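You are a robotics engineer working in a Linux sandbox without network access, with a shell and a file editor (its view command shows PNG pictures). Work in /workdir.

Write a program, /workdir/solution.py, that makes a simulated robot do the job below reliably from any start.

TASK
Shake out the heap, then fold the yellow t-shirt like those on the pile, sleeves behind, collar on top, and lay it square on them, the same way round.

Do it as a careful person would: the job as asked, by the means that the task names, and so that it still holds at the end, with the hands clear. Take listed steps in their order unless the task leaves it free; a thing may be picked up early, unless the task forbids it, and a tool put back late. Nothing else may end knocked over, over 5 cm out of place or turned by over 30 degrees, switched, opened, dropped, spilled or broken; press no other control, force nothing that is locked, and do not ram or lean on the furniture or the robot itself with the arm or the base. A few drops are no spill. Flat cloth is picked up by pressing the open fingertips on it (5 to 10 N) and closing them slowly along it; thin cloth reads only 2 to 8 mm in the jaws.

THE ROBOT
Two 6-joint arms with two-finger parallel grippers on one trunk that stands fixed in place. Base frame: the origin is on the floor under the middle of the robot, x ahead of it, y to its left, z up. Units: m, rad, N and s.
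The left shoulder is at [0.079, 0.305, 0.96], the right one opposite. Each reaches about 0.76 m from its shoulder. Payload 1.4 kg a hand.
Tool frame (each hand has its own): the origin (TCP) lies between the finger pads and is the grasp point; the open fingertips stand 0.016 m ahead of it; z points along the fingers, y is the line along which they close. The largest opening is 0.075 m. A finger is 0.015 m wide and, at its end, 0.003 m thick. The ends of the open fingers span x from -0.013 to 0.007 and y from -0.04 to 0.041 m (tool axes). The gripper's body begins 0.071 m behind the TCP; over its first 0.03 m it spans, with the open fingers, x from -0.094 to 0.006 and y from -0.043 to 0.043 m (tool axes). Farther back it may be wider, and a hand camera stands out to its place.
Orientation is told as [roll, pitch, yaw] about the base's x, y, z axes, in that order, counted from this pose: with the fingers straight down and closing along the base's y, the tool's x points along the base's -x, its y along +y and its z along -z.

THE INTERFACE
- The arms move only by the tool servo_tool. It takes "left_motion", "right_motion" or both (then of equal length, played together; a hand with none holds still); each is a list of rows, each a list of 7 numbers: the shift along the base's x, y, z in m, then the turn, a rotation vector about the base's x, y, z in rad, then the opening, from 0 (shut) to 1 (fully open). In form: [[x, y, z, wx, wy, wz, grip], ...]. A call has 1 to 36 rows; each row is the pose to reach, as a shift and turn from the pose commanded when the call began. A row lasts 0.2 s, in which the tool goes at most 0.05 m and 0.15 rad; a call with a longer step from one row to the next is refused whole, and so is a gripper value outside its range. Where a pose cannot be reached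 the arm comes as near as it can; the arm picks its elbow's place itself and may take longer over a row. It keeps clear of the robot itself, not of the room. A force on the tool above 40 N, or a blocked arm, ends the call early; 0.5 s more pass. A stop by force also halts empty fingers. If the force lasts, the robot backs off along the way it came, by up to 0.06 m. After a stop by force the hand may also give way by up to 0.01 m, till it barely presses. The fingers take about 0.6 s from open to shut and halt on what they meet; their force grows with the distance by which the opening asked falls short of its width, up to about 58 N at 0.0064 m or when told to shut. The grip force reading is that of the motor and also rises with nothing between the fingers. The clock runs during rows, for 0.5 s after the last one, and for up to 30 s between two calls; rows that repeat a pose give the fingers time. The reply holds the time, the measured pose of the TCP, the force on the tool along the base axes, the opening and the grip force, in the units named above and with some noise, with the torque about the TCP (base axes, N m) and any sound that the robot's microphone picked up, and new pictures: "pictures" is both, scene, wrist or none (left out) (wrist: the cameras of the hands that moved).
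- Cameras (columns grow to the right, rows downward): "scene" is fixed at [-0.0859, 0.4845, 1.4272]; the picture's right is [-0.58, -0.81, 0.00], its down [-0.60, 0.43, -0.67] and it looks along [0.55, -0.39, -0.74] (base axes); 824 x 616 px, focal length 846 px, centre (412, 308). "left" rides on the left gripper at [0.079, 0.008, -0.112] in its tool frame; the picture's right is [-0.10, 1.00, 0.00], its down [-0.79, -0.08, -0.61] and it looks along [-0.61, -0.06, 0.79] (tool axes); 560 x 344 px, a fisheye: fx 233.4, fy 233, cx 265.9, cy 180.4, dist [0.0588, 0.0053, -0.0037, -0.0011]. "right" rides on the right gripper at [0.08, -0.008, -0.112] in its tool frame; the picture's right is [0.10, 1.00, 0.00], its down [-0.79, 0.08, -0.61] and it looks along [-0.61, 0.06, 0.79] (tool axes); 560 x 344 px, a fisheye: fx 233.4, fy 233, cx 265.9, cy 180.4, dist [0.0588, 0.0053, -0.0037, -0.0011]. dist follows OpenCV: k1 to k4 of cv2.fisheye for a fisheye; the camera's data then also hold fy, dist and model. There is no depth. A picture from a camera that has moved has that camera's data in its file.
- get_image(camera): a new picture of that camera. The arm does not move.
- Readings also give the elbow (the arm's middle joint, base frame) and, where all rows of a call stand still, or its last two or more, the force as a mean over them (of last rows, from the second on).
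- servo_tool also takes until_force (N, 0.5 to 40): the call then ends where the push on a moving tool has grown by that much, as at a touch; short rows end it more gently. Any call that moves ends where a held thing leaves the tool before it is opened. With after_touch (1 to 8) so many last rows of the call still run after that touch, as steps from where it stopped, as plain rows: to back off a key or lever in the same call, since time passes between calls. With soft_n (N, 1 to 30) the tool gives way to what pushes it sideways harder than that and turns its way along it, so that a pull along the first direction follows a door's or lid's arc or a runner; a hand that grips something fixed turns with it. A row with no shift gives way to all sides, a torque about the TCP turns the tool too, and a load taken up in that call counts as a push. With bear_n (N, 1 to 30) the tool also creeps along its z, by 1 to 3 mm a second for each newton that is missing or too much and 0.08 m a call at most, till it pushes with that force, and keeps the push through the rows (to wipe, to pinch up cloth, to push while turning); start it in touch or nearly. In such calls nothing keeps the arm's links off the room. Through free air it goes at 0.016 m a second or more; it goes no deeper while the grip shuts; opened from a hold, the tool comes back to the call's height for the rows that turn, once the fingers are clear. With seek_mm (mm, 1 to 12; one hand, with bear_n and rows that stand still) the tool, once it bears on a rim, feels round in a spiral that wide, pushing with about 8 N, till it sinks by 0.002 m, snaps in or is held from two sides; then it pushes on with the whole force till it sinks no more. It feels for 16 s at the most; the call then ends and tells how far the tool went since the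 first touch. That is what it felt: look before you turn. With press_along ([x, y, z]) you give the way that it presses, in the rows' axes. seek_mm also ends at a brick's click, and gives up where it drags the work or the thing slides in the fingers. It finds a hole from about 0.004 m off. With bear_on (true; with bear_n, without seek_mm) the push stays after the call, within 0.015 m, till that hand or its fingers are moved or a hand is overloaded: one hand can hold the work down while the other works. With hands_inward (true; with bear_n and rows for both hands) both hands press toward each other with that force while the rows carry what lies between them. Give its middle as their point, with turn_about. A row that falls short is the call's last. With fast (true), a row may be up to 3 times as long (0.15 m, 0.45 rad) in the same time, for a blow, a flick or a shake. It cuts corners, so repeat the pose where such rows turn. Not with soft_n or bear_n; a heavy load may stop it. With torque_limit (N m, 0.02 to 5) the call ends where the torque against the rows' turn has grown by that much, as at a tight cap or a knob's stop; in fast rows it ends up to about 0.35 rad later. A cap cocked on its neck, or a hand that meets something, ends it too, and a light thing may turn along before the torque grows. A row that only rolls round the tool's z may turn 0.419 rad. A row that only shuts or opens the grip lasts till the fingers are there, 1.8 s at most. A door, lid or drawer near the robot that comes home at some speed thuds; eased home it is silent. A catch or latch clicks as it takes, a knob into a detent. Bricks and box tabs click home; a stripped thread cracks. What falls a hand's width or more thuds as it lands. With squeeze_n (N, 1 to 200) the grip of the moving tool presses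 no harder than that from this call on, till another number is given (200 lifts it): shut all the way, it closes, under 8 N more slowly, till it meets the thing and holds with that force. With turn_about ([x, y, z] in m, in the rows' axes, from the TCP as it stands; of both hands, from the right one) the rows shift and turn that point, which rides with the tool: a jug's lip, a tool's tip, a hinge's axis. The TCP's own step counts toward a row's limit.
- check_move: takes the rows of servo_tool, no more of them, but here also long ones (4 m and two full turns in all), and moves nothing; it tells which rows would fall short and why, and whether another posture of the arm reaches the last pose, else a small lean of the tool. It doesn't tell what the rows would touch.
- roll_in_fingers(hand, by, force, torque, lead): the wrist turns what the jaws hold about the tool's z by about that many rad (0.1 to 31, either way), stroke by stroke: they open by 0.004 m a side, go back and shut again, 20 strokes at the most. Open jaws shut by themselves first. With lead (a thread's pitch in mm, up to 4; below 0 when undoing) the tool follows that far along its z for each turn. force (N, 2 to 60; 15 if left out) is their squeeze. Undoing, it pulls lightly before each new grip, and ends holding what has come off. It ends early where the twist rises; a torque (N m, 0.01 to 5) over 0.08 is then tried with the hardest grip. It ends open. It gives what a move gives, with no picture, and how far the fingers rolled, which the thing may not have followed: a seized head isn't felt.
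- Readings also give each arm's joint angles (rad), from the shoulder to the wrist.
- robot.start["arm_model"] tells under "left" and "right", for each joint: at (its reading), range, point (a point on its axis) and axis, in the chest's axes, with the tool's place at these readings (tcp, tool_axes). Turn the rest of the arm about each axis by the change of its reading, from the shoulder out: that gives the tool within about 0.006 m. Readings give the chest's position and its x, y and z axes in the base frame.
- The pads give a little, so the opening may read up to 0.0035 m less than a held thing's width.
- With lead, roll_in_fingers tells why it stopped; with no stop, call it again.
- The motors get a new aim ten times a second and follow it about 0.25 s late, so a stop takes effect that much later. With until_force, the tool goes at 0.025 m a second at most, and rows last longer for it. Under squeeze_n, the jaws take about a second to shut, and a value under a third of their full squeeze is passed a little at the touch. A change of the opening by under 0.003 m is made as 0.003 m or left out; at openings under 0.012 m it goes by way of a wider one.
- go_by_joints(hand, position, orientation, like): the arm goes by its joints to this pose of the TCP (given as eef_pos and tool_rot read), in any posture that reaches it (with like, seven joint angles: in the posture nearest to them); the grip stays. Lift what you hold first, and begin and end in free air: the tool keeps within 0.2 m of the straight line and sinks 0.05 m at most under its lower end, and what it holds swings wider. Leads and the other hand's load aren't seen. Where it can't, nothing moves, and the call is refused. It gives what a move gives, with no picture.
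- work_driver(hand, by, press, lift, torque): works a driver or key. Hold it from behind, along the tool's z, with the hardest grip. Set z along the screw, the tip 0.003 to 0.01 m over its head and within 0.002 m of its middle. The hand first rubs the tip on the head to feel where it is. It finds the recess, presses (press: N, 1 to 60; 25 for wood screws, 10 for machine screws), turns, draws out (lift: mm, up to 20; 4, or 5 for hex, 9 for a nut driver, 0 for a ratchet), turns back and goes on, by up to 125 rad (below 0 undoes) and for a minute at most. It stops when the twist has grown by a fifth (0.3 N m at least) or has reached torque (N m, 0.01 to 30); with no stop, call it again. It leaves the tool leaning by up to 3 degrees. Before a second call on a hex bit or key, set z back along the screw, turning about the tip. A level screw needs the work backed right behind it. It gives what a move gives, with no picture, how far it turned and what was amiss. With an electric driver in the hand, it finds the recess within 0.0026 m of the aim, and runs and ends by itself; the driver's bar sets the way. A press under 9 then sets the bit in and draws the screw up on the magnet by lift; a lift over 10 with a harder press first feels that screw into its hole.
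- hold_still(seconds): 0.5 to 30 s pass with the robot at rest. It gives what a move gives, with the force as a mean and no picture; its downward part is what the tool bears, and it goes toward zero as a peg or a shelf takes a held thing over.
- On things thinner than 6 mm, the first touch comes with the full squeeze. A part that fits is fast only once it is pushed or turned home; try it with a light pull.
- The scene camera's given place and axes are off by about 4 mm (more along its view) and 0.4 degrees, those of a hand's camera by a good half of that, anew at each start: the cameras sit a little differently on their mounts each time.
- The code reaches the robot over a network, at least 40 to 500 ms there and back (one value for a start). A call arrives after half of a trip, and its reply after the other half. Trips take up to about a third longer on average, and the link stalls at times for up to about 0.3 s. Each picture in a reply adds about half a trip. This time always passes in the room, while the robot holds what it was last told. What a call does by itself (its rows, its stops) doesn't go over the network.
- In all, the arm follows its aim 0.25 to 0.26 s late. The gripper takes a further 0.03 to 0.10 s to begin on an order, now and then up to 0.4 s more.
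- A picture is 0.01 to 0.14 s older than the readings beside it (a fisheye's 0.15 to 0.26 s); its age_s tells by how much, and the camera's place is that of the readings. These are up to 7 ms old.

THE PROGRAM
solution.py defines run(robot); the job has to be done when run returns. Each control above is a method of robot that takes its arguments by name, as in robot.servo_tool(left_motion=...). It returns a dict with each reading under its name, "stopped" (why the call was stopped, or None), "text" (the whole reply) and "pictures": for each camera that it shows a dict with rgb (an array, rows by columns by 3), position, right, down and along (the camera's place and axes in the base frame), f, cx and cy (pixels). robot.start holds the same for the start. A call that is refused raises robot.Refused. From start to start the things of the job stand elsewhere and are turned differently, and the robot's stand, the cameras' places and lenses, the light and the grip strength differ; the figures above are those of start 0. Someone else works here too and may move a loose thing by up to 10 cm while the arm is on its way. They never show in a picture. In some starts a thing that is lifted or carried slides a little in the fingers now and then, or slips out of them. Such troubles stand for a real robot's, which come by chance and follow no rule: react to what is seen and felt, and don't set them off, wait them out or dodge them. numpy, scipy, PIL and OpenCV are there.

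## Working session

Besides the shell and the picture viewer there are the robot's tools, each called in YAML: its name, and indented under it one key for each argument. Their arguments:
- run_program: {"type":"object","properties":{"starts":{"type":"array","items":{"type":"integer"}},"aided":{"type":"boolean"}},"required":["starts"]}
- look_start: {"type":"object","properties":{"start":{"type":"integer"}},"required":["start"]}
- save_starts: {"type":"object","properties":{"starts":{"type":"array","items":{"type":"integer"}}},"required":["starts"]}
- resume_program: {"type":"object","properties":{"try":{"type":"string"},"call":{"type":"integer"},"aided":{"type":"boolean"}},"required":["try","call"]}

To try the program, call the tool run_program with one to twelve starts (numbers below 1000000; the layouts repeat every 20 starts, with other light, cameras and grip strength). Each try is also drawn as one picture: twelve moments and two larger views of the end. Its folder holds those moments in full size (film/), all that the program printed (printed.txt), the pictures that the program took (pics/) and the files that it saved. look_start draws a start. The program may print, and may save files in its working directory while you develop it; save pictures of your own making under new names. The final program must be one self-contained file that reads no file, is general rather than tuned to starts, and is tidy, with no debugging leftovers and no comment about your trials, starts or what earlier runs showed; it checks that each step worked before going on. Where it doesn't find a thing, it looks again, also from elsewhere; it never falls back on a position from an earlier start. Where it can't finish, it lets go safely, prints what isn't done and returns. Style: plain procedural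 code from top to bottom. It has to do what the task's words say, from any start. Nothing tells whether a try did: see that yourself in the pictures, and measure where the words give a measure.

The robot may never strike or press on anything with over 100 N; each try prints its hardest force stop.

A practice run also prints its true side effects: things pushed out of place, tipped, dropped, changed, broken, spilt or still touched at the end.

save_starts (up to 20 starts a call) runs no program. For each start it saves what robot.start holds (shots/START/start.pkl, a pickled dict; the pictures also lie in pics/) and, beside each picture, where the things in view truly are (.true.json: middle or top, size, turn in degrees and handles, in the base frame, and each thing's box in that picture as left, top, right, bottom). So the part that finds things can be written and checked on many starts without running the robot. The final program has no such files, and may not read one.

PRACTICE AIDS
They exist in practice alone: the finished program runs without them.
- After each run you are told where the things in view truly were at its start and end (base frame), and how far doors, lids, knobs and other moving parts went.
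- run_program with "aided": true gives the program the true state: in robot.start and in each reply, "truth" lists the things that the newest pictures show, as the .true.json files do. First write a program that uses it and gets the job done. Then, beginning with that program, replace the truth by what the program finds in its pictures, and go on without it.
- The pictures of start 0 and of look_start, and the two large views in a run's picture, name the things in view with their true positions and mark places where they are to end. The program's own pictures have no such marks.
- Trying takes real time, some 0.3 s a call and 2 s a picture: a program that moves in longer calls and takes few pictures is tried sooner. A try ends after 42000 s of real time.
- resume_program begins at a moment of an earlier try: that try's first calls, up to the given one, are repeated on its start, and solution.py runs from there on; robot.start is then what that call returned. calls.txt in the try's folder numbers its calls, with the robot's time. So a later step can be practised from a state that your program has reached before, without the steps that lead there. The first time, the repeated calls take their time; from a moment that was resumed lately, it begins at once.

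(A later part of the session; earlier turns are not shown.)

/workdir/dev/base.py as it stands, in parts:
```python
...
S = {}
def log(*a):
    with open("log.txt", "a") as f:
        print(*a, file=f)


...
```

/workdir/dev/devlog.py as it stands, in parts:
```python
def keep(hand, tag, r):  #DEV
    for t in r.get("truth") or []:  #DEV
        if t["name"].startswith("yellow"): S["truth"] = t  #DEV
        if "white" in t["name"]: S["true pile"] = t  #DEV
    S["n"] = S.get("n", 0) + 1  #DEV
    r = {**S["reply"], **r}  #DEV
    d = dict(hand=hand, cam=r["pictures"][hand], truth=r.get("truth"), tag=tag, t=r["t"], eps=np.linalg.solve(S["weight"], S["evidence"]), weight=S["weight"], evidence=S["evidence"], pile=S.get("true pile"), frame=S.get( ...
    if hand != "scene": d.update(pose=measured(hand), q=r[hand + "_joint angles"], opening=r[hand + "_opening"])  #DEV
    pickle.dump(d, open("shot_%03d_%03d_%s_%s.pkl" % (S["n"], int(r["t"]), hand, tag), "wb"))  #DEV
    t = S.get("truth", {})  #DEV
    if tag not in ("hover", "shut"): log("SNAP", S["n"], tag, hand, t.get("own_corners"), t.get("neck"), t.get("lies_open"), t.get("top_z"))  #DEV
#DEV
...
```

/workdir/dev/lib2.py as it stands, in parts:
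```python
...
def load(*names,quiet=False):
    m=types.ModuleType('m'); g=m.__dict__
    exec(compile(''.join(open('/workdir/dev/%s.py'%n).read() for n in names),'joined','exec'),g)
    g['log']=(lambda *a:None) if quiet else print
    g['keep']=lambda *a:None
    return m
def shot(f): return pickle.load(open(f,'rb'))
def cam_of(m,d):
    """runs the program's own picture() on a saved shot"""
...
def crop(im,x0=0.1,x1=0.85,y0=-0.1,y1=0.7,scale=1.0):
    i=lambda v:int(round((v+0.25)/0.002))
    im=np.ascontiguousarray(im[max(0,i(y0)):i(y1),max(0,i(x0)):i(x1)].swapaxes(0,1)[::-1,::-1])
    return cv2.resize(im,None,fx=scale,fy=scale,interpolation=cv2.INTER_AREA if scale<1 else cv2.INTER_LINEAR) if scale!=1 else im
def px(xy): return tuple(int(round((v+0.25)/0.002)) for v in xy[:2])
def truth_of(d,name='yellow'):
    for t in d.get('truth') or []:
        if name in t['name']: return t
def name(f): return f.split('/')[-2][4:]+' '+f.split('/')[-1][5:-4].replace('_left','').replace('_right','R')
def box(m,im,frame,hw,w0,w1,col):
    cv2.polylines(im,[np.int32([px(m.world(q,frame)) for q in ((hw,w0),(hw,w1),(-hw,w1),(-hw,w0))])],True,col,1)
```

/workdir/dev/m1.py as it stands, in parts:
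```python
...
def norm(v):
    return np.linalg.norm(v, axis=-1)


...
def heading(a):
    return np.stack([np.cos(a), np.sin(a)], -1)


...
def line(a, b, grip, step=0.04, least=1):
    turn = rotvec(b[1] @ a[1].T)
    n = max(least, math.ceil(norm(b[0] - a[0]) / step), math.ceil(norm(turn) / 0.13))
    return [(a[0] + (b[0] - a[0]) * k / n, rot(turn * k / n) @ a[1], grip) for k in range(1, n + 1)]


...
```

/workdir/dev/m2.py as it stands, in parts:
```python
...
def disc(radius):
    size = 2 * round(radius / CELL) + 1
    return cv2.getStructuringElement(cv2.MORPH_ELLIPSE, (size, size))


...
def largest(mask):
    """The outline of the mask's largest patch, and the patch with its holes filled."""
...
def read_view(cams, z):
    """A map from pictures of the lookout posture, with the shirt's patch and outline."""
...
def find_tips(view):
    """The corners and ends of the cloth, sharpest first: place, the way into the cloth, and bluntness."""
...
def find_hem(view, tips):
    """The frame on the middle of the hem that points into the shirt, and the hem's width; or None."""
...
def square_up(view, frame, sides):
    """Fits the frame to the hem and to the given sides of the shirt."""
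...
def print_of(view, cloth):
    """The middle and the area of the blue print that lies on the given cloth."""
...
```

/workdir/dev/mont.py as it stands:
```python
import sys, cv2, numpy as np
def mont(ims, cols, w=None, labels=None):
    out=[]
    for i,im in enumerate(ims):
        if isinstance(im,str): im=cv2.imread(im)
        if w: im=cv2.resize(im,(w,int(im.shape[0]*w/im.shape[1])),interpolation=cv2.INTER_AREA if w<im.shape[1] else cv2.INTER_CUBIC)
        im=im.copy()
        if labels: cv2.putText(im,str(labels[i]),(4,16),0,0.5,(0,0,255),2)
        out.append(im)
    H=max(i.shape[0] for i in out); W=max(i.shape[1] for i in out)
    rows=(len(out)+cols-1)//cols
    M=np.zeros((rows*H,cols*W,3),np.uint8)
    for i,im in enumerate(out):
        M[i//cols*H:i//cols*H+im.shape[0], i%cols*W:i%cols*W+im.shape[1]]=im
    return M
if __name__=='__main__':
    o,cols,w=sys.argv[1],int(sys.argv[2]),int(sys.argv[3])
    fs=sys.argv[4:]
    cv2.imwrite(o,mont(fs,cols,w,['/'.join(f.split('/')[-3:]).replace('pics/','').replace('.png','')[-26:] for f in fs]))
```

View /workdir/view/a.png

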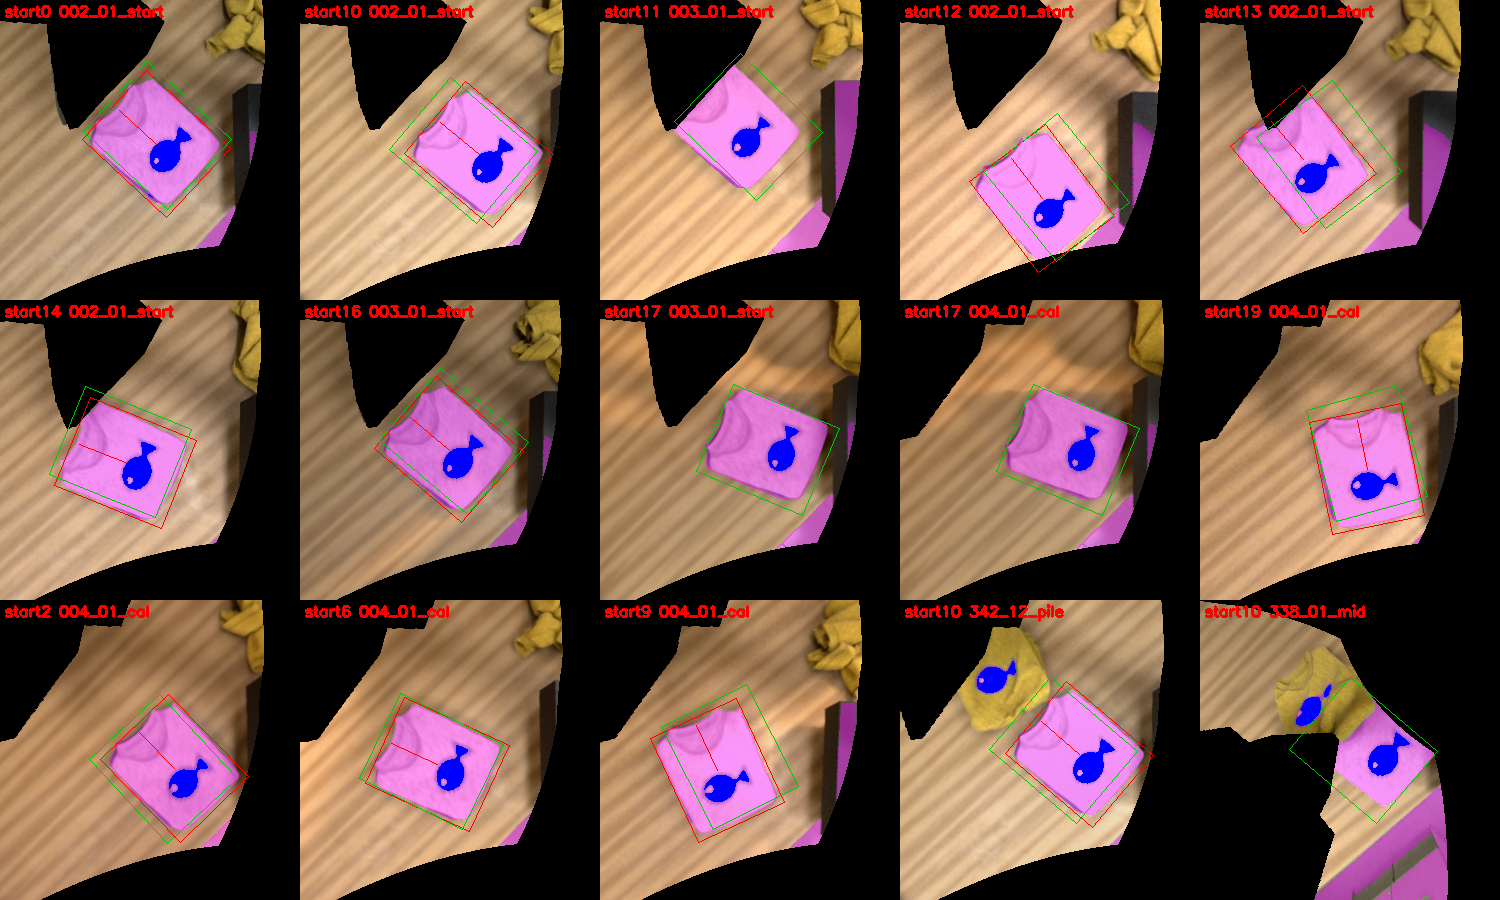

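```bash
cat > /tmp/t_size.py <<'E'
import sys; sys.path.insert(0,'/workdir/dev')
from lib2 import *
m=load('m1','m2',quiet=True); ims=[]
fs=sorted(glob.glob('/workdir/runs/010_*/shot_*start.pkl'))+sorted(glob.glob('/workdir/runs/007_*/shot_*01_left_cal.pkl'))+glob.glob('/workdir/runs/015*/shot_338*')+glob.glob('/workdir/runs/010_start1[012]/shot_*moved.pkl')
for f in fs:
    d=shot(f); cam=cam_of(m,d); m.S['evidence']*=0; t=truth_of(d,'white')
    if not t: continue
    out=[]
    for z in (0.782,0.77):
        v=m.read_view([cam],z)
        fr=(np.array(t['centre'][:2]),m.heading(np.radians(t['yaw']+90)))
        mask=(v['pale']|v['blue'])&(m.norm(m.GRID-fr[0])<0.2)
        o,p=m.largest(cv2.morphologyEx(mask.astype(np.uint8),cv2.MORPH_OPEN,m.disc(0.01)))
        r=cv2.minAreaRect(np.float32(o)); s,a=m.print_of(v,v['pale'])
        out+= [np.round(sorted(r[1]),3), round(p.sum()*4e-6,4), round(a,4)]
    print(name(f),'camz %.2f'%cam['position'][2],out)
print([t for t in d['truth'] if 'folded' in t['name']])
E
python3 /tmp/t_size.py; cd /workdir; python3 - <<'E'
import json,glob
for f in sorted(glob.glob('/workdir/shots/*/pics/*.true.json')+glob.glob('/workdir/shots/*/*.true.json'))[:200]:
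    j=json.load(open(f))
    L=j if isinstance(j,list) else j.get('things',j)
    for t in L:
        if isinstance(t,dict) and 'folded' in t.get('name',''): print(f[-30:],{k:v for k,v in t.items() if k!='box'})
E
```

```text
start0 002_01_start camz 1.21 [array([0.184, 0.222]), np.float64(0.0379), np.float64(0.0037), array([0.189, 0.228]), np.float64(0.04), np.float64(0.0039)]
start10 002_01_start camz 1.21 [array([0.182, 0.219]), np.float64(0.0373), np.float64(0.0036), array([0.187, 0.225]), np.float64(0.0395), np.float64(0.0037)]
start11 003_01_start camz 1.22 [array([0.18 , 0.197]), np.float64(0.0341), np.float64(0.0028), array([0.185, 0.203]), np.float64(0.0361), np.float64(0.003)]
start12 002_01_start camz 1.21 [array([0.187, 0.225]), np.float64(0.0383), np.float64(0.003), array([0.193, 0.231]), np.float64(0.0405), np.float64(0.0031)]
start13 002_01_start camz 1.22 [array([0.19 , 0.226]), np.float64(0.0379), np.float64(0.0033), array([0.195, 0.233]), np.float64(0.04), np.float64(0.0035)]
start14 002_01_start camz 1.21 [array([0.184, 0.22 ]), np.float64(0.0379), np.float64(0.0035), array([0.19 , 0.226]), np.float64(0.0401), np.float64(0.0037)]
start16 003_01_start camz 1.21 [array([0.181, 0.22 ]), np.float64(0.0371), np.float64(0.0034), array([0.186, 0.225]), np.float64(0.0392), np.float64(0.0036)]
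start17 003_01_start camz 1.21 [array([0.18 , 0.217]), np.float64(0.0364), np.float64(0.003), array([0.185, 0.223]), np.float64(0.0384), np.float64(0.0032)]
start0 004_01_cal camz 1.21 [array([0.183, 0.221]), np.float64(0.0379), np.float64(0.0037), array([0.188, 0.228]), np.float64(0.0399), np.float64(0.0039)]
start10 004_01_cal camz 1.22 [array([0.182, 0.22 ]), np.float64(0.0374), np.float64(0.0036), array([0.187, 0.226]), np.float64(0.0395), np.float64(0.0037)]
start11 005_01_cal camz 1.21 [array([0.18 , 0.216]), np.float64(0.0363), np.float64(0.0028), array([0.185, 0.221]), np.float64(0.0384), np.float64(0.003)]
start12 004_01_cal camz 1.21 [array([0.187, 0.224]), np.float64(0.0381), np.float64(0.003), array([0.192, 0.231]), np.float64(0.0402), np.float64(0.0032)]
start13 004_01_cal camz 1.21 [array([0.19 , 0.227]), np.float64(0.0391), np.float64(0.0033), array([0.195, 0.233]), np.float64(0.0413), np.float64(0.0035)]
start14 004_01_cal camz 1.21 [array([0.184, 0.219]), np.float64(0.0378), np.float64(0.0035), array([0.19 , 0.226]), np.float64(0.0399), np.float64(0.0037)]
start16 005_01_cal camz 1.21 [array([0.181, 0.219]), np.float64(0.037), np.float64(0.0034), array([0.186, 0.226]), np.float64(0.0391), np.float64(0.0036)]
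start17 004_01_cal camz 1.21 [array([0.179, 0.215]), np.float64(0.0361), np.float64(0.003), array([0.184, 0.222]), np.float64(0.0382), np.float64(0.0032)]
start19 004_01_cal camz 1.22 [array([0.185, 0.223]), np.float64(0.0388), np.float64(0.003), array([0.19, 0.23]), np.float64(0.041), np.float64(0.0032)]
start2 004_01_cal camz 1.22 [array([0.183, 0.222]), np.float64(0.0381), np.float64(0.0028), array([0.188, 0.228]), np.float64(0.0402), np.float64(0.0029)]
start6 004_01_cal camz 1.21 [array([0.183, 0.218]), np.float64(0.0373), np.float64(0.003), array([0.187, 0.225]), np.float64(0.0394), np.float64(0.0032)]
start9 004_01_cal camz 1.21 [array([0.186, 0.224]), np.float64(0.0386), np.float64(0.0028), array([0.19, 0.23]), np.float64(0.0407), np.float64(0.003)]
start10 338_01_mid camz 0.95 [array([0.152, 0.158]), np.float64(0.0221), np.float64(0.0035), array([0.163, 0.17 ]), np.float64(0.0254), np.float64(0.004)]
start10 010_02_moved camz 0.91 [array([0.174, 0.256]), np.float64(0.0278), np.float64(0.0031), array([0.191, 0.279]), np.float64(0.0334), np.float64(0.0037)]
start12 012_02_moved camz 0.91 [array([0.163, 0.175]), np.float64(0.0197), np.float64(0.0027), array([0.183, 0.187]), np.float64(0.0238), np.float64(0.0032)]
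start11 011_02_moved camz 0.91 [array([0.159, 0.164]), np.float64(0.0176), np.float64(0.0024), array([0.173, 0.179]), np.float64(0.021), np.float64(0.0029)]
[{'name': 'folded white t-shirt', 'centre': [0.21, 0.611, 0.768], 'size': [0.189, 0.229, 0.021], 'yaw': -11.0, 'tilt': 0, 'foot_top_z': [0.758, 0.779]}, {'name': 'folded blue t-shirt', 'centre': [0.209, 0.618, 0.75], 'size': [0.189, 0.229, 0.021], 'yaw': -14.0, 'tilt': 0, 'foot_top_z': [0.738, 0.762]}]
hots/0/pics/000_left.true.json {'name': 'folded white t-shirt', 'centre': [0.078, 0.584, 0.771], 'size': [0.189, 0.229, 0.021], 'yaw': -43.0, 'tilt': 0, 'foot_top_z': [0.761, 0.782]}
hots/0/pics/000_left.true.json {'name': 'folded blue t-shirt', 'centre': [0.082, 0.595, 0.75], 'size': [0.189, 0.229, 0.021], 'yaw': -46.0, 'tilt': 0, 'foot_top_z': [0.738, 0.762]}
ots/0/pics/000_right.true.json {'name': 'folded white t-shirt', 'centre': [0.078, 0.584, 0.771], 'size': [0.189, 0.229, 0.021], 'yaw': -43.0, 'tilt': 0, 'foot_top_z': [0.761, 0.782]}
ots/0/pics/000_right.true.json {'name': 'folded blue t-shirt', 'centre': [0.082, 0.595, 0.75], 'size': [0.189, 0.229, 0.021], 'yaw': -46.0, 'tilt': 0, 'foot_top_z': [0.738, 0.762]}
ots/0/pics/000_scene.true.json {'name': 'folded white t-shirt', 'centre': [0.078, 0.584, 0.771], 'size': [0.189, 0.229, 0.021], 'yaw': -43.0, 'tilt': 0, 'foot_top_z': [0.761, 0.782]}
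ots/0/pics/000_scene.true.json {'name': 'folded blue t-shirt', 'centre': [0.082, 0.595, 0.75], 'size': [0.189, 0.229, 0.021], 'yaw': -46.0, 'tilt': 0, 'foot_top_z': [0.738, 0.762]}
hots/1/pics/000_left.true.json {'name': 'folded white t-shirt', 'centre': [0.046, 0.622, 0.771], 'size': [0.189, 0.229, 0.021], 'yaw': -60.0, 'tilt': 0, 'foot_top_z': [0.761, 0.782]}
hots/1/pics/000_left.true.json {'name': 'folded blue t-shirt', 'centre': [0.053, 0.629, 0.75], 'size': [0.189, 0.229, 0.021], 'yaw': -62.0, 'tilt': 0, 'foot_top_z': [0.738, 0.762]}
ots/1/pics/000_right.true.json {'name': 'folded white t-shirt', 'centre': [0.046, 0.622, 0.771], 'size': [0.189, 0.229, 0.021], 'yaw': -60.0, 'tilt': 0, 'foot_top_z': [0.761, 0.782]}
ots/1/pics/000_right.true.json {'name': 'folded blue t-shirt', 'centre': [0.053, 0.629, 0.75], 'size': [0.189, 0.229, 0.021], 'yaw': -62.0, 'tilt': 0, 'foot_top_z': [0.738, 0.762]}
ots/1/pics/000_scene.true.json {'name': 'folded white t-shirt', 'centre': [0.046, 0.622, 0.771], 'size': [0.189, 0.229, 0.021], 'yaw': -60.0, 'tilt': 0, 'foot_top_z': [0.761, 0.782]}
ots/1/pics/000_scene.true.json {'name': 'folded blue t-shirt', 'centre': [0.053, 0.629, 0.75], 'size': [0.189, 0.229, 0.021], 'yaw': -62.0, 'tilt': 0, 'foot_top_z': [0.738, 0.762]}
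ots/10/pics/000_left.true.json {'name': 'folded white t-shirt', 'centre': [0.048, 0.572, 0.771], 'size': [0.189, 0.229, 0.021], 'yaw': -40.0, 'tilt': 0, 'foot_top_z': [0.761, 0.782]}
ots/10/pics/000_left.true.json {'name': 'folded blue t-shirt', 'centre': [0.05, 0.586, 0.75], 'size': [0.189, 0.229, 0.021], 'yaw': -42.0, 'tilt': 0, 'foot_top_z': [0.738, 0.762]}
ts/10/pics/000_right.true.json {'name': 'folded white t-shirt', 'centre': [0.048, 0.572, 0.771], 'size': [0.189, 0.229, 0.021], 'yaw': -40.0, 'tilt': 0, 'foot_top_z': [0.761, 0.782]}
ts/10/pics/000_right.true.json {'name': 'folded blue t-shirt', 'centre': [0.05, 0.586, 0.75], 'size': [0.189, 0.229, 0.021], 'yaw': -42.0, 'tilt': 0, 'foot_top_z': [0.738, 0.762]}
ts/10/pics/000_scene.true.json {'name': 'folded white t-shirt', 'centre': [0.048, 0.572, 0.771], 'size': [0.189, 0.229, 0.021], 'yaw': -40.0, 'tilt': 0, 'foot_top_z': [0.761, 0.782]}
ts/10/pics/000_scene.true.json {'name': 'folded blue t-shirt', 'centre': [0.05, 0.586, 0.75], 'size': [0.189, 0.229, 0.021], 'yaw': -42.0, 'tilt': 0, 'foot_top_z': [0.738, 0.762]}
ots/11/pics/000_left.true.json {'name': 'folded white t-shirt', 'centre': [0.095, 0.602, 0.771], 'size': [0.189, 0.229, 0.021], 'yaw': -44.0, 'tilt': 0, 'foot_top_z': [0.761, 0.782]}
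ots/11/pics/000_left.true.json {'name': 'folded blue t-shirt', 'centre': [0.099, 0.612, 0.75], 'size': [0.189, 0.229, 0.021], 'yaw': -47.0, 'tilt': 0, 'foot_top_z': [0.738, 0.762]}
ts/11/pics/000_right.true.json {'name': 'folded white t-shirt', 'centre': [0.095, 0.602, 0.771], 'size': [0.189, 0.229, 0.021], 'yaw': -44.0, 'tilt': 0, 'foot_top_z': [0.761, 0.782]}
ts/11/pics/000_right.true.json {'name': 'folded blue t-shirt', 'centre': [0.099, 0.612, 0.75], 'size': [0.189, 0.229, 0.021], 'yaw': -47.0, 'tilt': 0, 'foot_top_z': [0.738, 0.762]}
ts/11/pics/000_scene.true.json {'name': 'folded white t-shirt', 'centre': [0.095, 0.602, 0.771], 'size': [0.189, 0.229, 0.021], 'yaw': -44.0, 'tilt': 0, 'foot_top_z': [0.761, 0.782]}
ts/11/pics/000_scene.true.json {'name': 'folded blue t-shirt', 'centre': [0.099, 0.612, 0.75], 'size': [0.189, 0.229, 0.021], 'yaw': -47.0, 'tilt': 0, 'foot_top_z': [0.738, 0.762]}
ots/12/pics/000_left.true.json {'name': 'folded white t-shirt', 'centre': [-0.026, 0.585, 0.771], 'size': [0.189, 0.229, 0.021], 'yaw': -51.0, 'tilt': 0, 'foot_top_z': [0.761, 0.782]}
ots/12/pics/000_left.true.json {'name': 'folded blue t-shirt', 'centre': [-0.018, 0.591, 0.75], 'size': [0.189, 0.229, 0.021], 'yaw': -53.0, 'tilt': 0, 'foot_top_z': [0.738, 0.762]}
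ts/12/pics/000_right.true.json {'name': 'folded white t-shirt', 'centre': [-0.026, 0.585, 0.771], 'size': [0.189, 0.229, 0.021], 'yaw': -51.0, 'tilt': 0, 'foot_top_z': [0.761, 0.782]}
ts/12/pics/000_right.true.json {'name': 'folded blue t-shirt', 'centre': [-0.018, 0.591, 0.75], 'size': [0.189, 0.229, 0.021], 'yaw': -53.0, 'tilt': 0, 'foot_top_z': [0.738, 0.762]}
ts/12/pics/000_scene.true.json {'name': 'folded white t-shirt', 'centre': [-0.026, 0.585, 0.771], 'size': [0.189, 0.229, 0.021], 'yaw': -51.0, 'tilt': 0, 'foot_top_z': [0.761, 0.782]}
ts/12/pics/000_scene.true.json {'name': 'folded blue t-shirt', 'centre': [-0.018, 0.591, 0.75], 'size': [0.189, 0.229, 0.021], 'yaw': -53.0, 'tilt': 0, 'foot_top_z': [0.738, 0.762]}
ots/13/pics/000_left.true.json {'name': 'folded white t-shirt', 'centre': [0.04, 0.641, 0.771], 'size': [0.189, 0.229, 0.021], 'yaw': -53.0, 'tilt': 0, 'foot_top_z': [0.761, 0.782]}
ots/13/pics/000_left.true.json {'name': 'folded blue t-shirt', 'centre': [0.05, 0.645, 0.75], 'size': [0.189, 0.229, 0.021], 'yaw': -56.0, 'tilt': 0, 'foot_top_z': [0.738, 0.762]}
ts/13/pics/000_right.true.json {'name': 'folded white t-shirt', 'centre': [0.04, 0.641, 0.771], 'size': [0.189, 0.229, 0.021], 'yaw': -53.0, 'tilt': 0, 'foot_top_z': [0.761, 0.782]}
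ts/13/pics/000_right.true.json {'name': 'folded blue t-shirt', 'centre': [0.05, 0.645, 0.75], 'size': [0.189, 0.229, 0.021], 'yaw': -56.0, 'tilt': 0, 'foot_top_z': [0.738, 0.762]}
ts/13/pics/000_scene.true.json {'name': 'folded white t-shirt', 'centre': [0.04, 0.641, 0.771], 'size': [0.189, 0.229, 0.021], 'yaw': -53.0, 'tilt': 0, 'foot_top_z': [0.761, 0.782]}
ts/13/pics/000_scene.true.json {'name': 'folded blue t-shirt', 'centre': [0.05, 0.645, 0.75], 'size': [0.189, 0.229, 0.021], 'yaw': -56.0, 'tilt': 0, 'foot_top_z': [0.738, 0.762]}
ots/14/pics/000_left.true.json {'name': 'folded white t-shirt', 'centre': [0.045, 0.658, 0.771], 'size': [0.189, 0.229, 0.021], 'yaw': -22.0, 'tilt': 0, 'foot_top_z': [0.761, 0.782]}
ots/14/pics/000_left.true.json {'name': 'folded blue t-shirt', 'centre': [0.045, 0.669, 0.75], 'size': [0.189, 0.229, 0.021], 'yaw': -25.0, 'tilt': 0, 'foot_top_z': [0.738, 0.762]}
ts/14/pics/000_right.true.json {'name': 'folded white t-shirt', 'centre': [0.045, 0.658, 0.771], 'size': [0.189, 0.229, 0.021], 'yaw': -22.0, 'tilt': 0, 'foot_top_z': [0.761, 0.782]}
ts/14/pics/000_right.true.json {'name': 'folded blue t-shirt', 'centre': [0.045, 0.669, 0.75], 'size': [0.189, 0.229, 0.021], 'yaw': -25.0, 'tilt': 0, 'foot_top_z': [0.738, 0.762]}
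ts/14/pics/000_scene.true.json {'name': 'folded white t-shirt', 'centre': [0.045, 0.658, 0.771], 'size': [0.189, 0.229, 0.021], 'yaw': -22.0, 'tilt': 0, 'foot_top_z': [0.761, 0.782]}
ts/14/pics/000_scene.true.json {'name': 'folded blue t-shirt', 'centre': [0.045, 0.669, 0.75], 'size': [0.189, 0.229, 0.021], 'yaw': -25.0, 'tilt': 0, 'foot_top_z': [0.738, 0.762]}
ots/15/pics/000_left.true.json {'name': 'folded white t-shirt', 'centre': [0.031, 0.655, 0.771], 'size': [0.189, 0.229, 0.021], 'yaw': -27.0, 'tilt': 0, 'foot_top_z': [0.761, 0.782]}
ots/15/pics/000_left.true.json {'name': 'folded blue t-shirt', 'centre': [0.03, 0.669, 0.75], 'size': [0.189, 0.229, 0.021], 'yaw': -30.0, 'tilt': 0, 'foot_top_z': [0.738, 0.762]}
ts/15/pics/000_right.true.json {'name': 'folded white t-shirt', 'centre': [0.031, 0.655, 0.771], 'size': [0.189, 0.229, 0.021], 'yaw': -27.0, 'tilt': 0, 'foot_top_z': [0.761, 0.782]}
ts/15/pics/000_right.true.json {'name': 'folded blue t-shirt', 'centre': [0.03, 0.669, 0.75], 'size': [0.189, 0.229, 0.021], 'yaw': -30.0, 'tilt': 0, 'foot_top_z': [0.738, 0.762]}
ts/15/pics/000_scene.true.json {'name': 'folded white t-shirt', 'centre': [0.031, 0.655, 0.771], 'size': [0.189, 0.229, 0.021], 'yaw': -27.0, 'tilt': 0, 'foot_top_z': [0.761, 0.782]}
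ts/15/pics/000_scene.true.json {'name': 'folded blue t-shirt', 'centre': [0.03, 0.669, 0.75], 'size': [0.189, 0.229, 0.021], 'yaw': -30.0, 'tilt': 0, 'foot_top_z': [0.738, 0.762]}
ots/16/pics/000_left.true.json {'name': 'folded white t-shirt', 'centre': [0.066, 0.591, 0.771], 'size': [0.189, 0.229, 0.021], 'yaw': -40.0, 'tilt': 0, 'foot_top_z': [0.761, 0.782]}
ots/16/pics/000_left.true.json {'name': 'folded blue t-shirt', 'centre': [0.069, 0.605, 0.75], 'size': [0.189, 0.229, 0.021], 'yaw': -42.0, 'tilt': 0, 'foot_top_z': [0.738, 0.762]}
ts/16/pics/000_right.true.json {'name': 'folded white t-shirt', 'centre': [0.066, 0.591, 0.771], 'size': [0.189, 0.229, 0.021], 'yaw': -40.0, 'tilt': 0, 'foot_top_z': [0.761, 0.782]}
ts/16/pics/000_right.true.json {'name': 'folded blue t-shirt', 'centre': [0.069, 0.605, 0.75], 'size': [0.189, 0.229, 0.021], 'yaw': -42.0, 'tilt': 0, 'foot_top_z': [0.738, 0.762]}
ts/16/pics/000_scene.true.json {'name': 'folded white t-shirt', 'centre': [0.066, 0.591, 0.771], 'size': [0.189, 0.229, 0.021], 'yaw': -40.0, 'tilt': 0, 'foot_top_z': [0.761, 0.782]}
ts/16/pics/000_scene.true.json {'name': 'folded blue t-shirt', 'centre': [0.069, 0.605, 0.75], 'size': [0.189, 0.229, 0.021], 'yaw': -42.0, 'tilt': 0, 'foot_top_z': [0.738, 0.762]}
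ots/17/pics/000_left.true.json {'name': 'folded white t-shirt', 'centre': [0.049, 0.563, 0.771], 'size': [0.189, 0.229, 0.021], 'yaw': -23.0, 'tilt': 0, 'foot_top_z': [0.761, 0.782]}
ots/17/pics/000_left.true.json {'name': 'folded blue t-shirt', 'centre': [0.049, 0.574, 0.75], 'size': [0.189, 0.229, 0.021], 'yaw': -26.0, 'tilt': 0, 'foot_top_z': [0.738, 0.762]}
ts/17/pics/000_right.true.json {'name': 'folded white t-shirt', 'centre': [0.049, 0.563, 0.771], 'size': [0.189, 0.229, 0.021], 'yaw': -23.0, 'tilt': 0, 'foot_top_z': [0.761, 0.782]}
ts/17/pics/000_right.true.json {'name': 'folded blue t-shirt', 'centre': [0.049, 0.574, 0.75], 'size': [0.189, 0.229, 0.021], 'yaw': -26.0, 'tilt': 0, 'foot_top_z': [0.738, 0.762]}
ts/17/pics/000_scene.true.json {'name': 'folded white t-shirt', 'centre': [0.049, 0.563, 0.771], 'size': [0.189, 0.229, 0.021], 'yaw': -23.0, 'tilt': 0, 'foot_top_z': [0.761, 0.782]}
ts/17/pics/000_scene.true.json {'name': 'folded blue t-shirt', 'centre': [0.049, 0.574, 0.75], 'size': [0.189, 0.229, 0.021], 'yaw': -26.0, 'tilt': 0, 'foot_top_z': [0.738, 0.762]}
ots/18/pics/000_left.true.json {'name': 'folded white t-shirt', 'centre': [0.032, 0.614, 0.771], 'size': [0.189, 0.229, 0.021], 'yaw': -32.0, 'tilt': 0, 'foot_top_z': [0.761, 0.782]}
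ots/18/pics/000_left.true.json {'name': 'folded blue t-shirt', 'centre': [0.031, 0.63, 0.75], 'size': [0.189, 0.229, 0.021], 'yaw': -35.0, 'tilt': 0, 'foot_top_z': [0.738, 0.762]}
ts/18/pics/000_right.true.json {'name': 'folded white t-shirt', 'centre': [0.032, 0.614, 0.771], 'size': [0.189, 0.229, 0.021], 'yaw': -32.0, 'tilt': 0, 'foot_top_z': [0.761, 0.782]}
ts/18/pics/000_right.true.json {'name': 'folded blue t-shirt', 'centre': [0.031, 0.63, 0.75], 'size': [0.189, 0.229, 0.021], 'yaw': -35.0, 'tilt': 0, 'foot_top_z': [0.738, 0.762]}
ts/18/pics/000_scene.true.json {'name': 'folded white t-shirt', 'centre': [0.032, 0.614, 0.771], 'size': [0.189, 0.229, 0.021], 'yaw': -32.0, 'tilt': 0, 'foot_top_z': [0.761, 0.782]}
ts/18/pics/000_scene.true.json {'name': 'folded blue t-shirt', 'centre': [0.031, 0.63, 0.75], 'size': [0.189, 0.229, 0.021], 'yaw': -35.0, 'tilt': 0, 'foot_top_z': [0.738, 0.762]}
ots/19/pics/000_left.true.json {'name': 'folded white t-shirt', 'centre': [0.042, 0.565, 0.771], 'size': [0.189, 0.229, 0.021], 'yaw': -75.0, 'tilt': 0, 'foot_top_z': [0.761, 0.782]}
ots/19/pics/000_left.true.json {'name': 'folded blue t-shirt', 'centre': [0.046, 0.573, 0.75], 'size': [0.189, 0.229, 0.021], 'yaw': -78.0, 'tilt': 0, 'foot_top_z': [0.738, 0.762]}
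ts/19/pics/000_right.true.json {'name': 'folded white t-shirt', 'centre': [0.042, 0.565, 0.771], 'size': [0.189, 0.229, 0.021], 'yaw': -75.0, 'tilt': 0, 'foot_top_z': [0.761, 0.782]}
ts/19/pics/000_right.true.json {'name': 'folded blue t-shirt', 'centre': [0.046, 0.573, 0.75], 'size': [0.189, 0.229, 0.021], 'yaw': -78.0, 'tilt': 0, 'foot_top_z': [0.738, 0.762]}
ts/19/pics/000_scene.true.json {'name': 'folded white t-shirt', 'centre': [0.042, 0.565, 0.771], 'size': [0.189, 0.229, 0.021], 'yaw': -75.0, 'tilt': 0, 'foot_top_z': [0.761, 0.782]}
ts/19/pics/000_scene.true.json {'name': 'folded blue t-shirt', 'centre': [0.046, 0.573, 0.75], 'size': [0.189, 0.229, 0.021], 'yaw': -78.0, 'tilt': 0, 'foot_top_z': [0.738, 0.762]}
hots/2/pics/000_left.true.json {'name': 'folded white t-shirt', 'centre': [0.011, 0.572, 0.771], 'size': [0.189, 0.229, 0.021], 'yaw': -47.0, 'tilt': 0, 'foot_top_z': [0.761, 0.782]}
ots/2/pics/000_right.true.json {'name': 'folded white t-shirt', 'centre': [0.011, 0.572, 0.771], 'size': [0.189, 0.229, 0.021], 'yaw': -47.0, 'tilt': 0, 'foot_top_z': [0.761, 0.782]}
ots/2/pics/000_scene.true.json {'name': 'folded white t-shirt', 'centre': [0.011, 0.572, 0.771], 'size': [0.189, 0.229, 0.021], 'yaw': -47.0, 'tilt': 0, 'foot_top_z': [0.761, 0.782]}
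hots/3/pics/000_left.true.json {'name': 'folded white t-shirt', 'centre': [0.0, 0.594, 0.771], 'size': [0.189, 0.229, 0.021], 'yaw': -48.0, 'tilt': 0, 'foot_top_z': [0.761, 0.782]}
hots/3/pics/000_left.true.json {'name': 'folded blue t-shirt', 'centre': [0.007, 0.601, 0.75], 'size': [0.189, 0.229, 0.021], 'yaw': -51.0, 'tilt': 0, 'foot_top_z': [0.738, 0.762]}
ots/3/pics/000_right.true.json {'name': 'folded white t-shirt', 'centre': [0.0, 0.594, 0.771], 'size': [0.189, 0.229, 0.021], 'yaw': -48.0, 'tilt': 0, 'foot_top_z': [0.761, 0.782]}
ots/3/pics/000_right.true.json {'name': 'folded blue t-shirt', 'centre': [0.007, 0.601, 0.75], 'size': [0.189, 0.229, 0.021], 'yaw': -51.0, 'tilt': 0, 'foot_top_z': [0.738, 0.762]}
ots/3/pics/000_scene.true.json {'name': 'folded white t-shirt', 'centre': [0.0, 0.594, 0.771], 'size': [0.189, 0.229, 0.021], 'yaw': -48.0, 'tilt': 0, 'foot_top_z': [0.761, 0.782]}
ots/3/pics/000_scene.true.json {'name': 'folded blue t-shirt', 'centre': [0.007, 0.601, 0.75], 'size': [0.189, 0.229, 0.021], 'yaw': -51.0, 'tilt': 0, 'foot_top_z': [0.738, 0.762]}
hots/4/pics/000_left.true.json {'name': 'folded white t-shirt', 'centre': [0.089, 0.601, 0.771], 'size': [0.189, 0.229, 0.021], 'yaw': -22.0, 'tilt': 0, 'foot_top_z': [0.761, 0.782]}
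hots/4/pics/000_left.true.json {'name': 'folded blue t-shirt', 'centre': [0.09, 0.611, 0.75], 'size': [0.189, 0.229, 0.021], 'yaw': -24.0, 'tilt': 0, 'foot_top_z': [0.738, 0.762]}
ots/4/pics/000_right.true.json {'name': 'folded white t-shirt', 'centre': [0.089, 0.601, 0.771], 'size': [0.189, 0.229, 0.021], 'yaw': -22.0, 'tilt': 0, 'foot_top_z': [0.761, 0.782]}
ots/4/pics/000_right.true.json {'name': 'folded blue t-shirt', 'centre': [0.09, 0.611, 0.75], 'size': [0.189, 0.229, 0.021], 'yaw': -24.0, 'tilt': 0, 'foot_top_z': [0.738, 0.762]}
ots/4/pics/000_scene.true.json {'name': 'folded white t-shirt', 'centre': [0.089, 0.601, 0.771], 'size': [0.189, 0.229, 0.021], 'yaw': -22.0, 'tilt': 0, 'foot_top_z': [0.761, 0.782]}
ots/4/pics/000_scene.true.json {'name': 'folded blue t-shirt', 'centre': [0.09, 0.611, 0.75], 'size': [0.189, 0.229, 0.021], 'yaw': -24.0, 'tilt': 0, 'foot_top_z': [0.738, 0.762]}
```

```bash
cat > /workdir/dev/shapes.py <<'E'
import sys; sys.path.insert(0,'/workdir/dev')
from lib2 import *
m=load('m1','m2',quiet='-v' not in sys.argv); ims=[]
args=[a for a in sys.argv[1:] if a!='-v']
cols,scale=int(args[0]),float(args[1]); fs=args[2:]
for f in fs:
    d=shot(f); cam=cam_of(m,d); v=m.read_view([cam],0.744)
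    im=v['top'][...,::-1].copy()
    if len(v['outline']):
        m.log(name(f))
        tips=m.find_tips(v); hem=m.find_hem(v,tips)
        for p,w,b in tips: cv2.line(im,px(p),px(p-0.02*w),(255,255,255),1)
        if hem:
            fr=m.square_up(v,hem[0],(1,-1)); box(m,im,fr,0.155,0,0.425,(0,0,255))
    t=truth_of(d); 
    if t:
        for i,k in enumerate(t['own_corners']+[t['neck']]): cv2.circle(im,px(k),2,(0,0,255),-1)
    im=crop(im,0.12,0.82,-0.12,0.68,scale)
    if t:
        for i,k in enumerate(t['own_corners']+[t['neck']]): cv2.putText(im,'0123N'[i],(int((0.68-k[1])/0.002*scale)+3,int((0.82-k[0])/0.002*scale)),0,0.4,(255,0,0),1)
    ims.append(im)
cv2.imwrite('/workdir/view/a.png',mont(ims,cols,None,[name(f) for f in fs]))
E
cd /workdir; python3 dev/shapes.py -v 6 0.8 runs/007_start{0,10,12,13,16,19,2}/shot_*first.pkl runs/007_*/shot_*second.pkl runs/007_start10/shot_*third.pkl runs/008_start10/shot_*laid.pkl runs/009_start10/shot_*laid.pkl runs/007_start{0,2,6,9,11,17,16}/shot_*heap.pkl | cut -c1-150
```

```text
start0 069_13_first
   hem? [0.626 0.492] [0.61 0.16] score 0.34 body 0.86 straight 0.46 beside 0.37 width 0.332
start10 076_13_first
   hem? [0.566 0.03 ] [0.302 0.202] score 0.59 body 0.90 straight 0.17 beside 0.05 width 0.315
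   hem? [0.302 0.202] [0.48  0.464] score 0.14 body 0.77 straight 0.04 beside 0.43 width 0.317
   hem? [0.39  0.404] [0.632 0.508] score 0.15 body 0.81 straight 0.68 beside 0.58 width 0.263
   hem? [0.39  0.404] [0.634 0.47 ] score -0.21 body 0.64 straight 0.11 beside 0.51 width 0.253
start12 082_13_first
   hem? [0.676 0.476] [0.668 0.18 ] score 0.42 body 0.94 straight 0.76 beside 0.57 width 0.296
start13 089_13_first
   hem? [0.418 0.516] [0.486 0.23 ] score 0.26 body 0.85 straight 0.28 beside 0.45 width 0.294
   hem? [0.486 0.342] [0.408 0.074] score -0.03 body 0.80 straight 0.37 beside 0.71 width 0.279
start16 073_13_first
   hem? [0.38  0.542] [0.446 0.238] score 0.13 body 0.68 straight 0.33 beside 0.48 width 0.311
   hem? [0.466 0.406] [0.332 0.088] score -0.03 body 0.55 straight 0.12 beside 0.33 width 0.345
   hem? [0.418 0.488] [0.446 0.238] score 0.17 body 0.94 straight 0.43 beside 0.54 width 0.252
start19 079_13_first
start2 075_13_first
   hem? [0.444 0.31 ] [0.31  0.062] score -0.03 body 0.60 straight 0.18 beside 0.38 width 0.282
start10 110_20_second
   hem? [0.582 0.026] [0.326 0.188] score 0.55 body 0.90 straight 0.10 beside 0.08 width 0.303
   hem? [0.326 0.188] [0.414 0.482] score 0.88 body 1.00 straight 0.77 beside 0.00 width 0.307
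   hem? [0.414 0.482] [0.65  0.468] score 0.45 body 0.98 straight 0.28 beside 0.04 width 0.236
   hem? [0.538 0.084] [0.326 0.188] score 0.04 body 0.99 straight 0.27 beside 0.70 width 0.236
   hem? [0.64  0.294] [0.582 0.026] score 0.03 body 0.80 straight 0.62 beside 0.77 width 0.274
   hem? [0.64  0.294] [0.538 0.084] score -0.43 body 0.57 straight 0.16 beside 0.70 width 0.233
start10 148_27_third
   hem? [0.274 0.094] [0.354 0.394] score 0.32 body 0.92 straight 0.25 beside 0.50 width 0.310
   hem? [0.75  0.236] [0.596 0.004] score 0.82 body 1.00 straight 0.96 beside 0.00 width 0.278
   hem? [0.566 0.394] [0.75  0.236] score 0.07 body 1.00 straight 0.36 beside 0.80 width 0.243
   hem? [0.596 0.004] [0.274 0.094] score 0.51 body 0.94 straight 0.24 beside 0.09 width 0.334
   hem? [0.596 0.004] [0.366 0.088] score 0.01 body 0.99 straight 0.39 beside 0.88 width 0.245
start10 174_08_laid
   hem? [0.342 0.46 ] [0.578 0.422] score 0.07 body 0.99 straight 0.11 beside 0.76 width 0.239
   hem? [0.342 0.46 ] [0.678 0.388] score 0.60 body 1.00 straight 0.28 beside 0.00 width 0.344
   hem? [0.256 0.158] [0.342 0.46 ] score 0.81 body 1.00 straight 0.38 beside 0.00 width 0.314
   hem? [0.584 0.054] [0.256 0.158] score 0.59 body 0.97 straight 0.24 beside 0.00 width 0.344
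   hem? [0.474 0.08 ] [0.256 0.158] score -0.08 body 1.00 straight 0.24 beside 0.91 width 0.232
   hem? [0.5   0.048] [0.256 0.158] score 0.07 body 0.94 straight 0.09 beside 0.65 width 0.268
   hem? [0.678 0.388] [0.584 0.054] score 0.53 body 0.97 straight 0.18 beside 0.01 width 0.347
start10 198_09_laid
   hem? [0.2   0.186] [0.31  0.484] score 0.83 body 1.00 straight 0.50 beside 0.00 width 0.318
   hem? [0.31  0.484] [0.588 0.414] score 0.17 body 0.99 straight 0.11 beside 0.74 width 0.287
   hem? [0.426 0.062] [0.2   0.186] score 0.11 body 0.99 straight 0.20 beside 0.73 width 0.258
   hem? [0.662 0.23 ] [0.518 0.038] score 0.05 body 0.95 straight 0.23 beside 0.60 width 0.240
start0 024_05_heap
start2 025_05_heap
start6 022_05_heap
start9 021_05_heap
   hem? [0.46  0.314] [0.236 0.374] score 0.03 body 0.67 straight 0.03 beside 0.00 width 0.232
start11 026_05_heap
start17 023_05_heap
start16 024_05_heap
   hem? [0.44  0.306] [0.214 0.36 ] score -0.01 body 0.62 straight 0.03 beside 0.00 width 0.232
```

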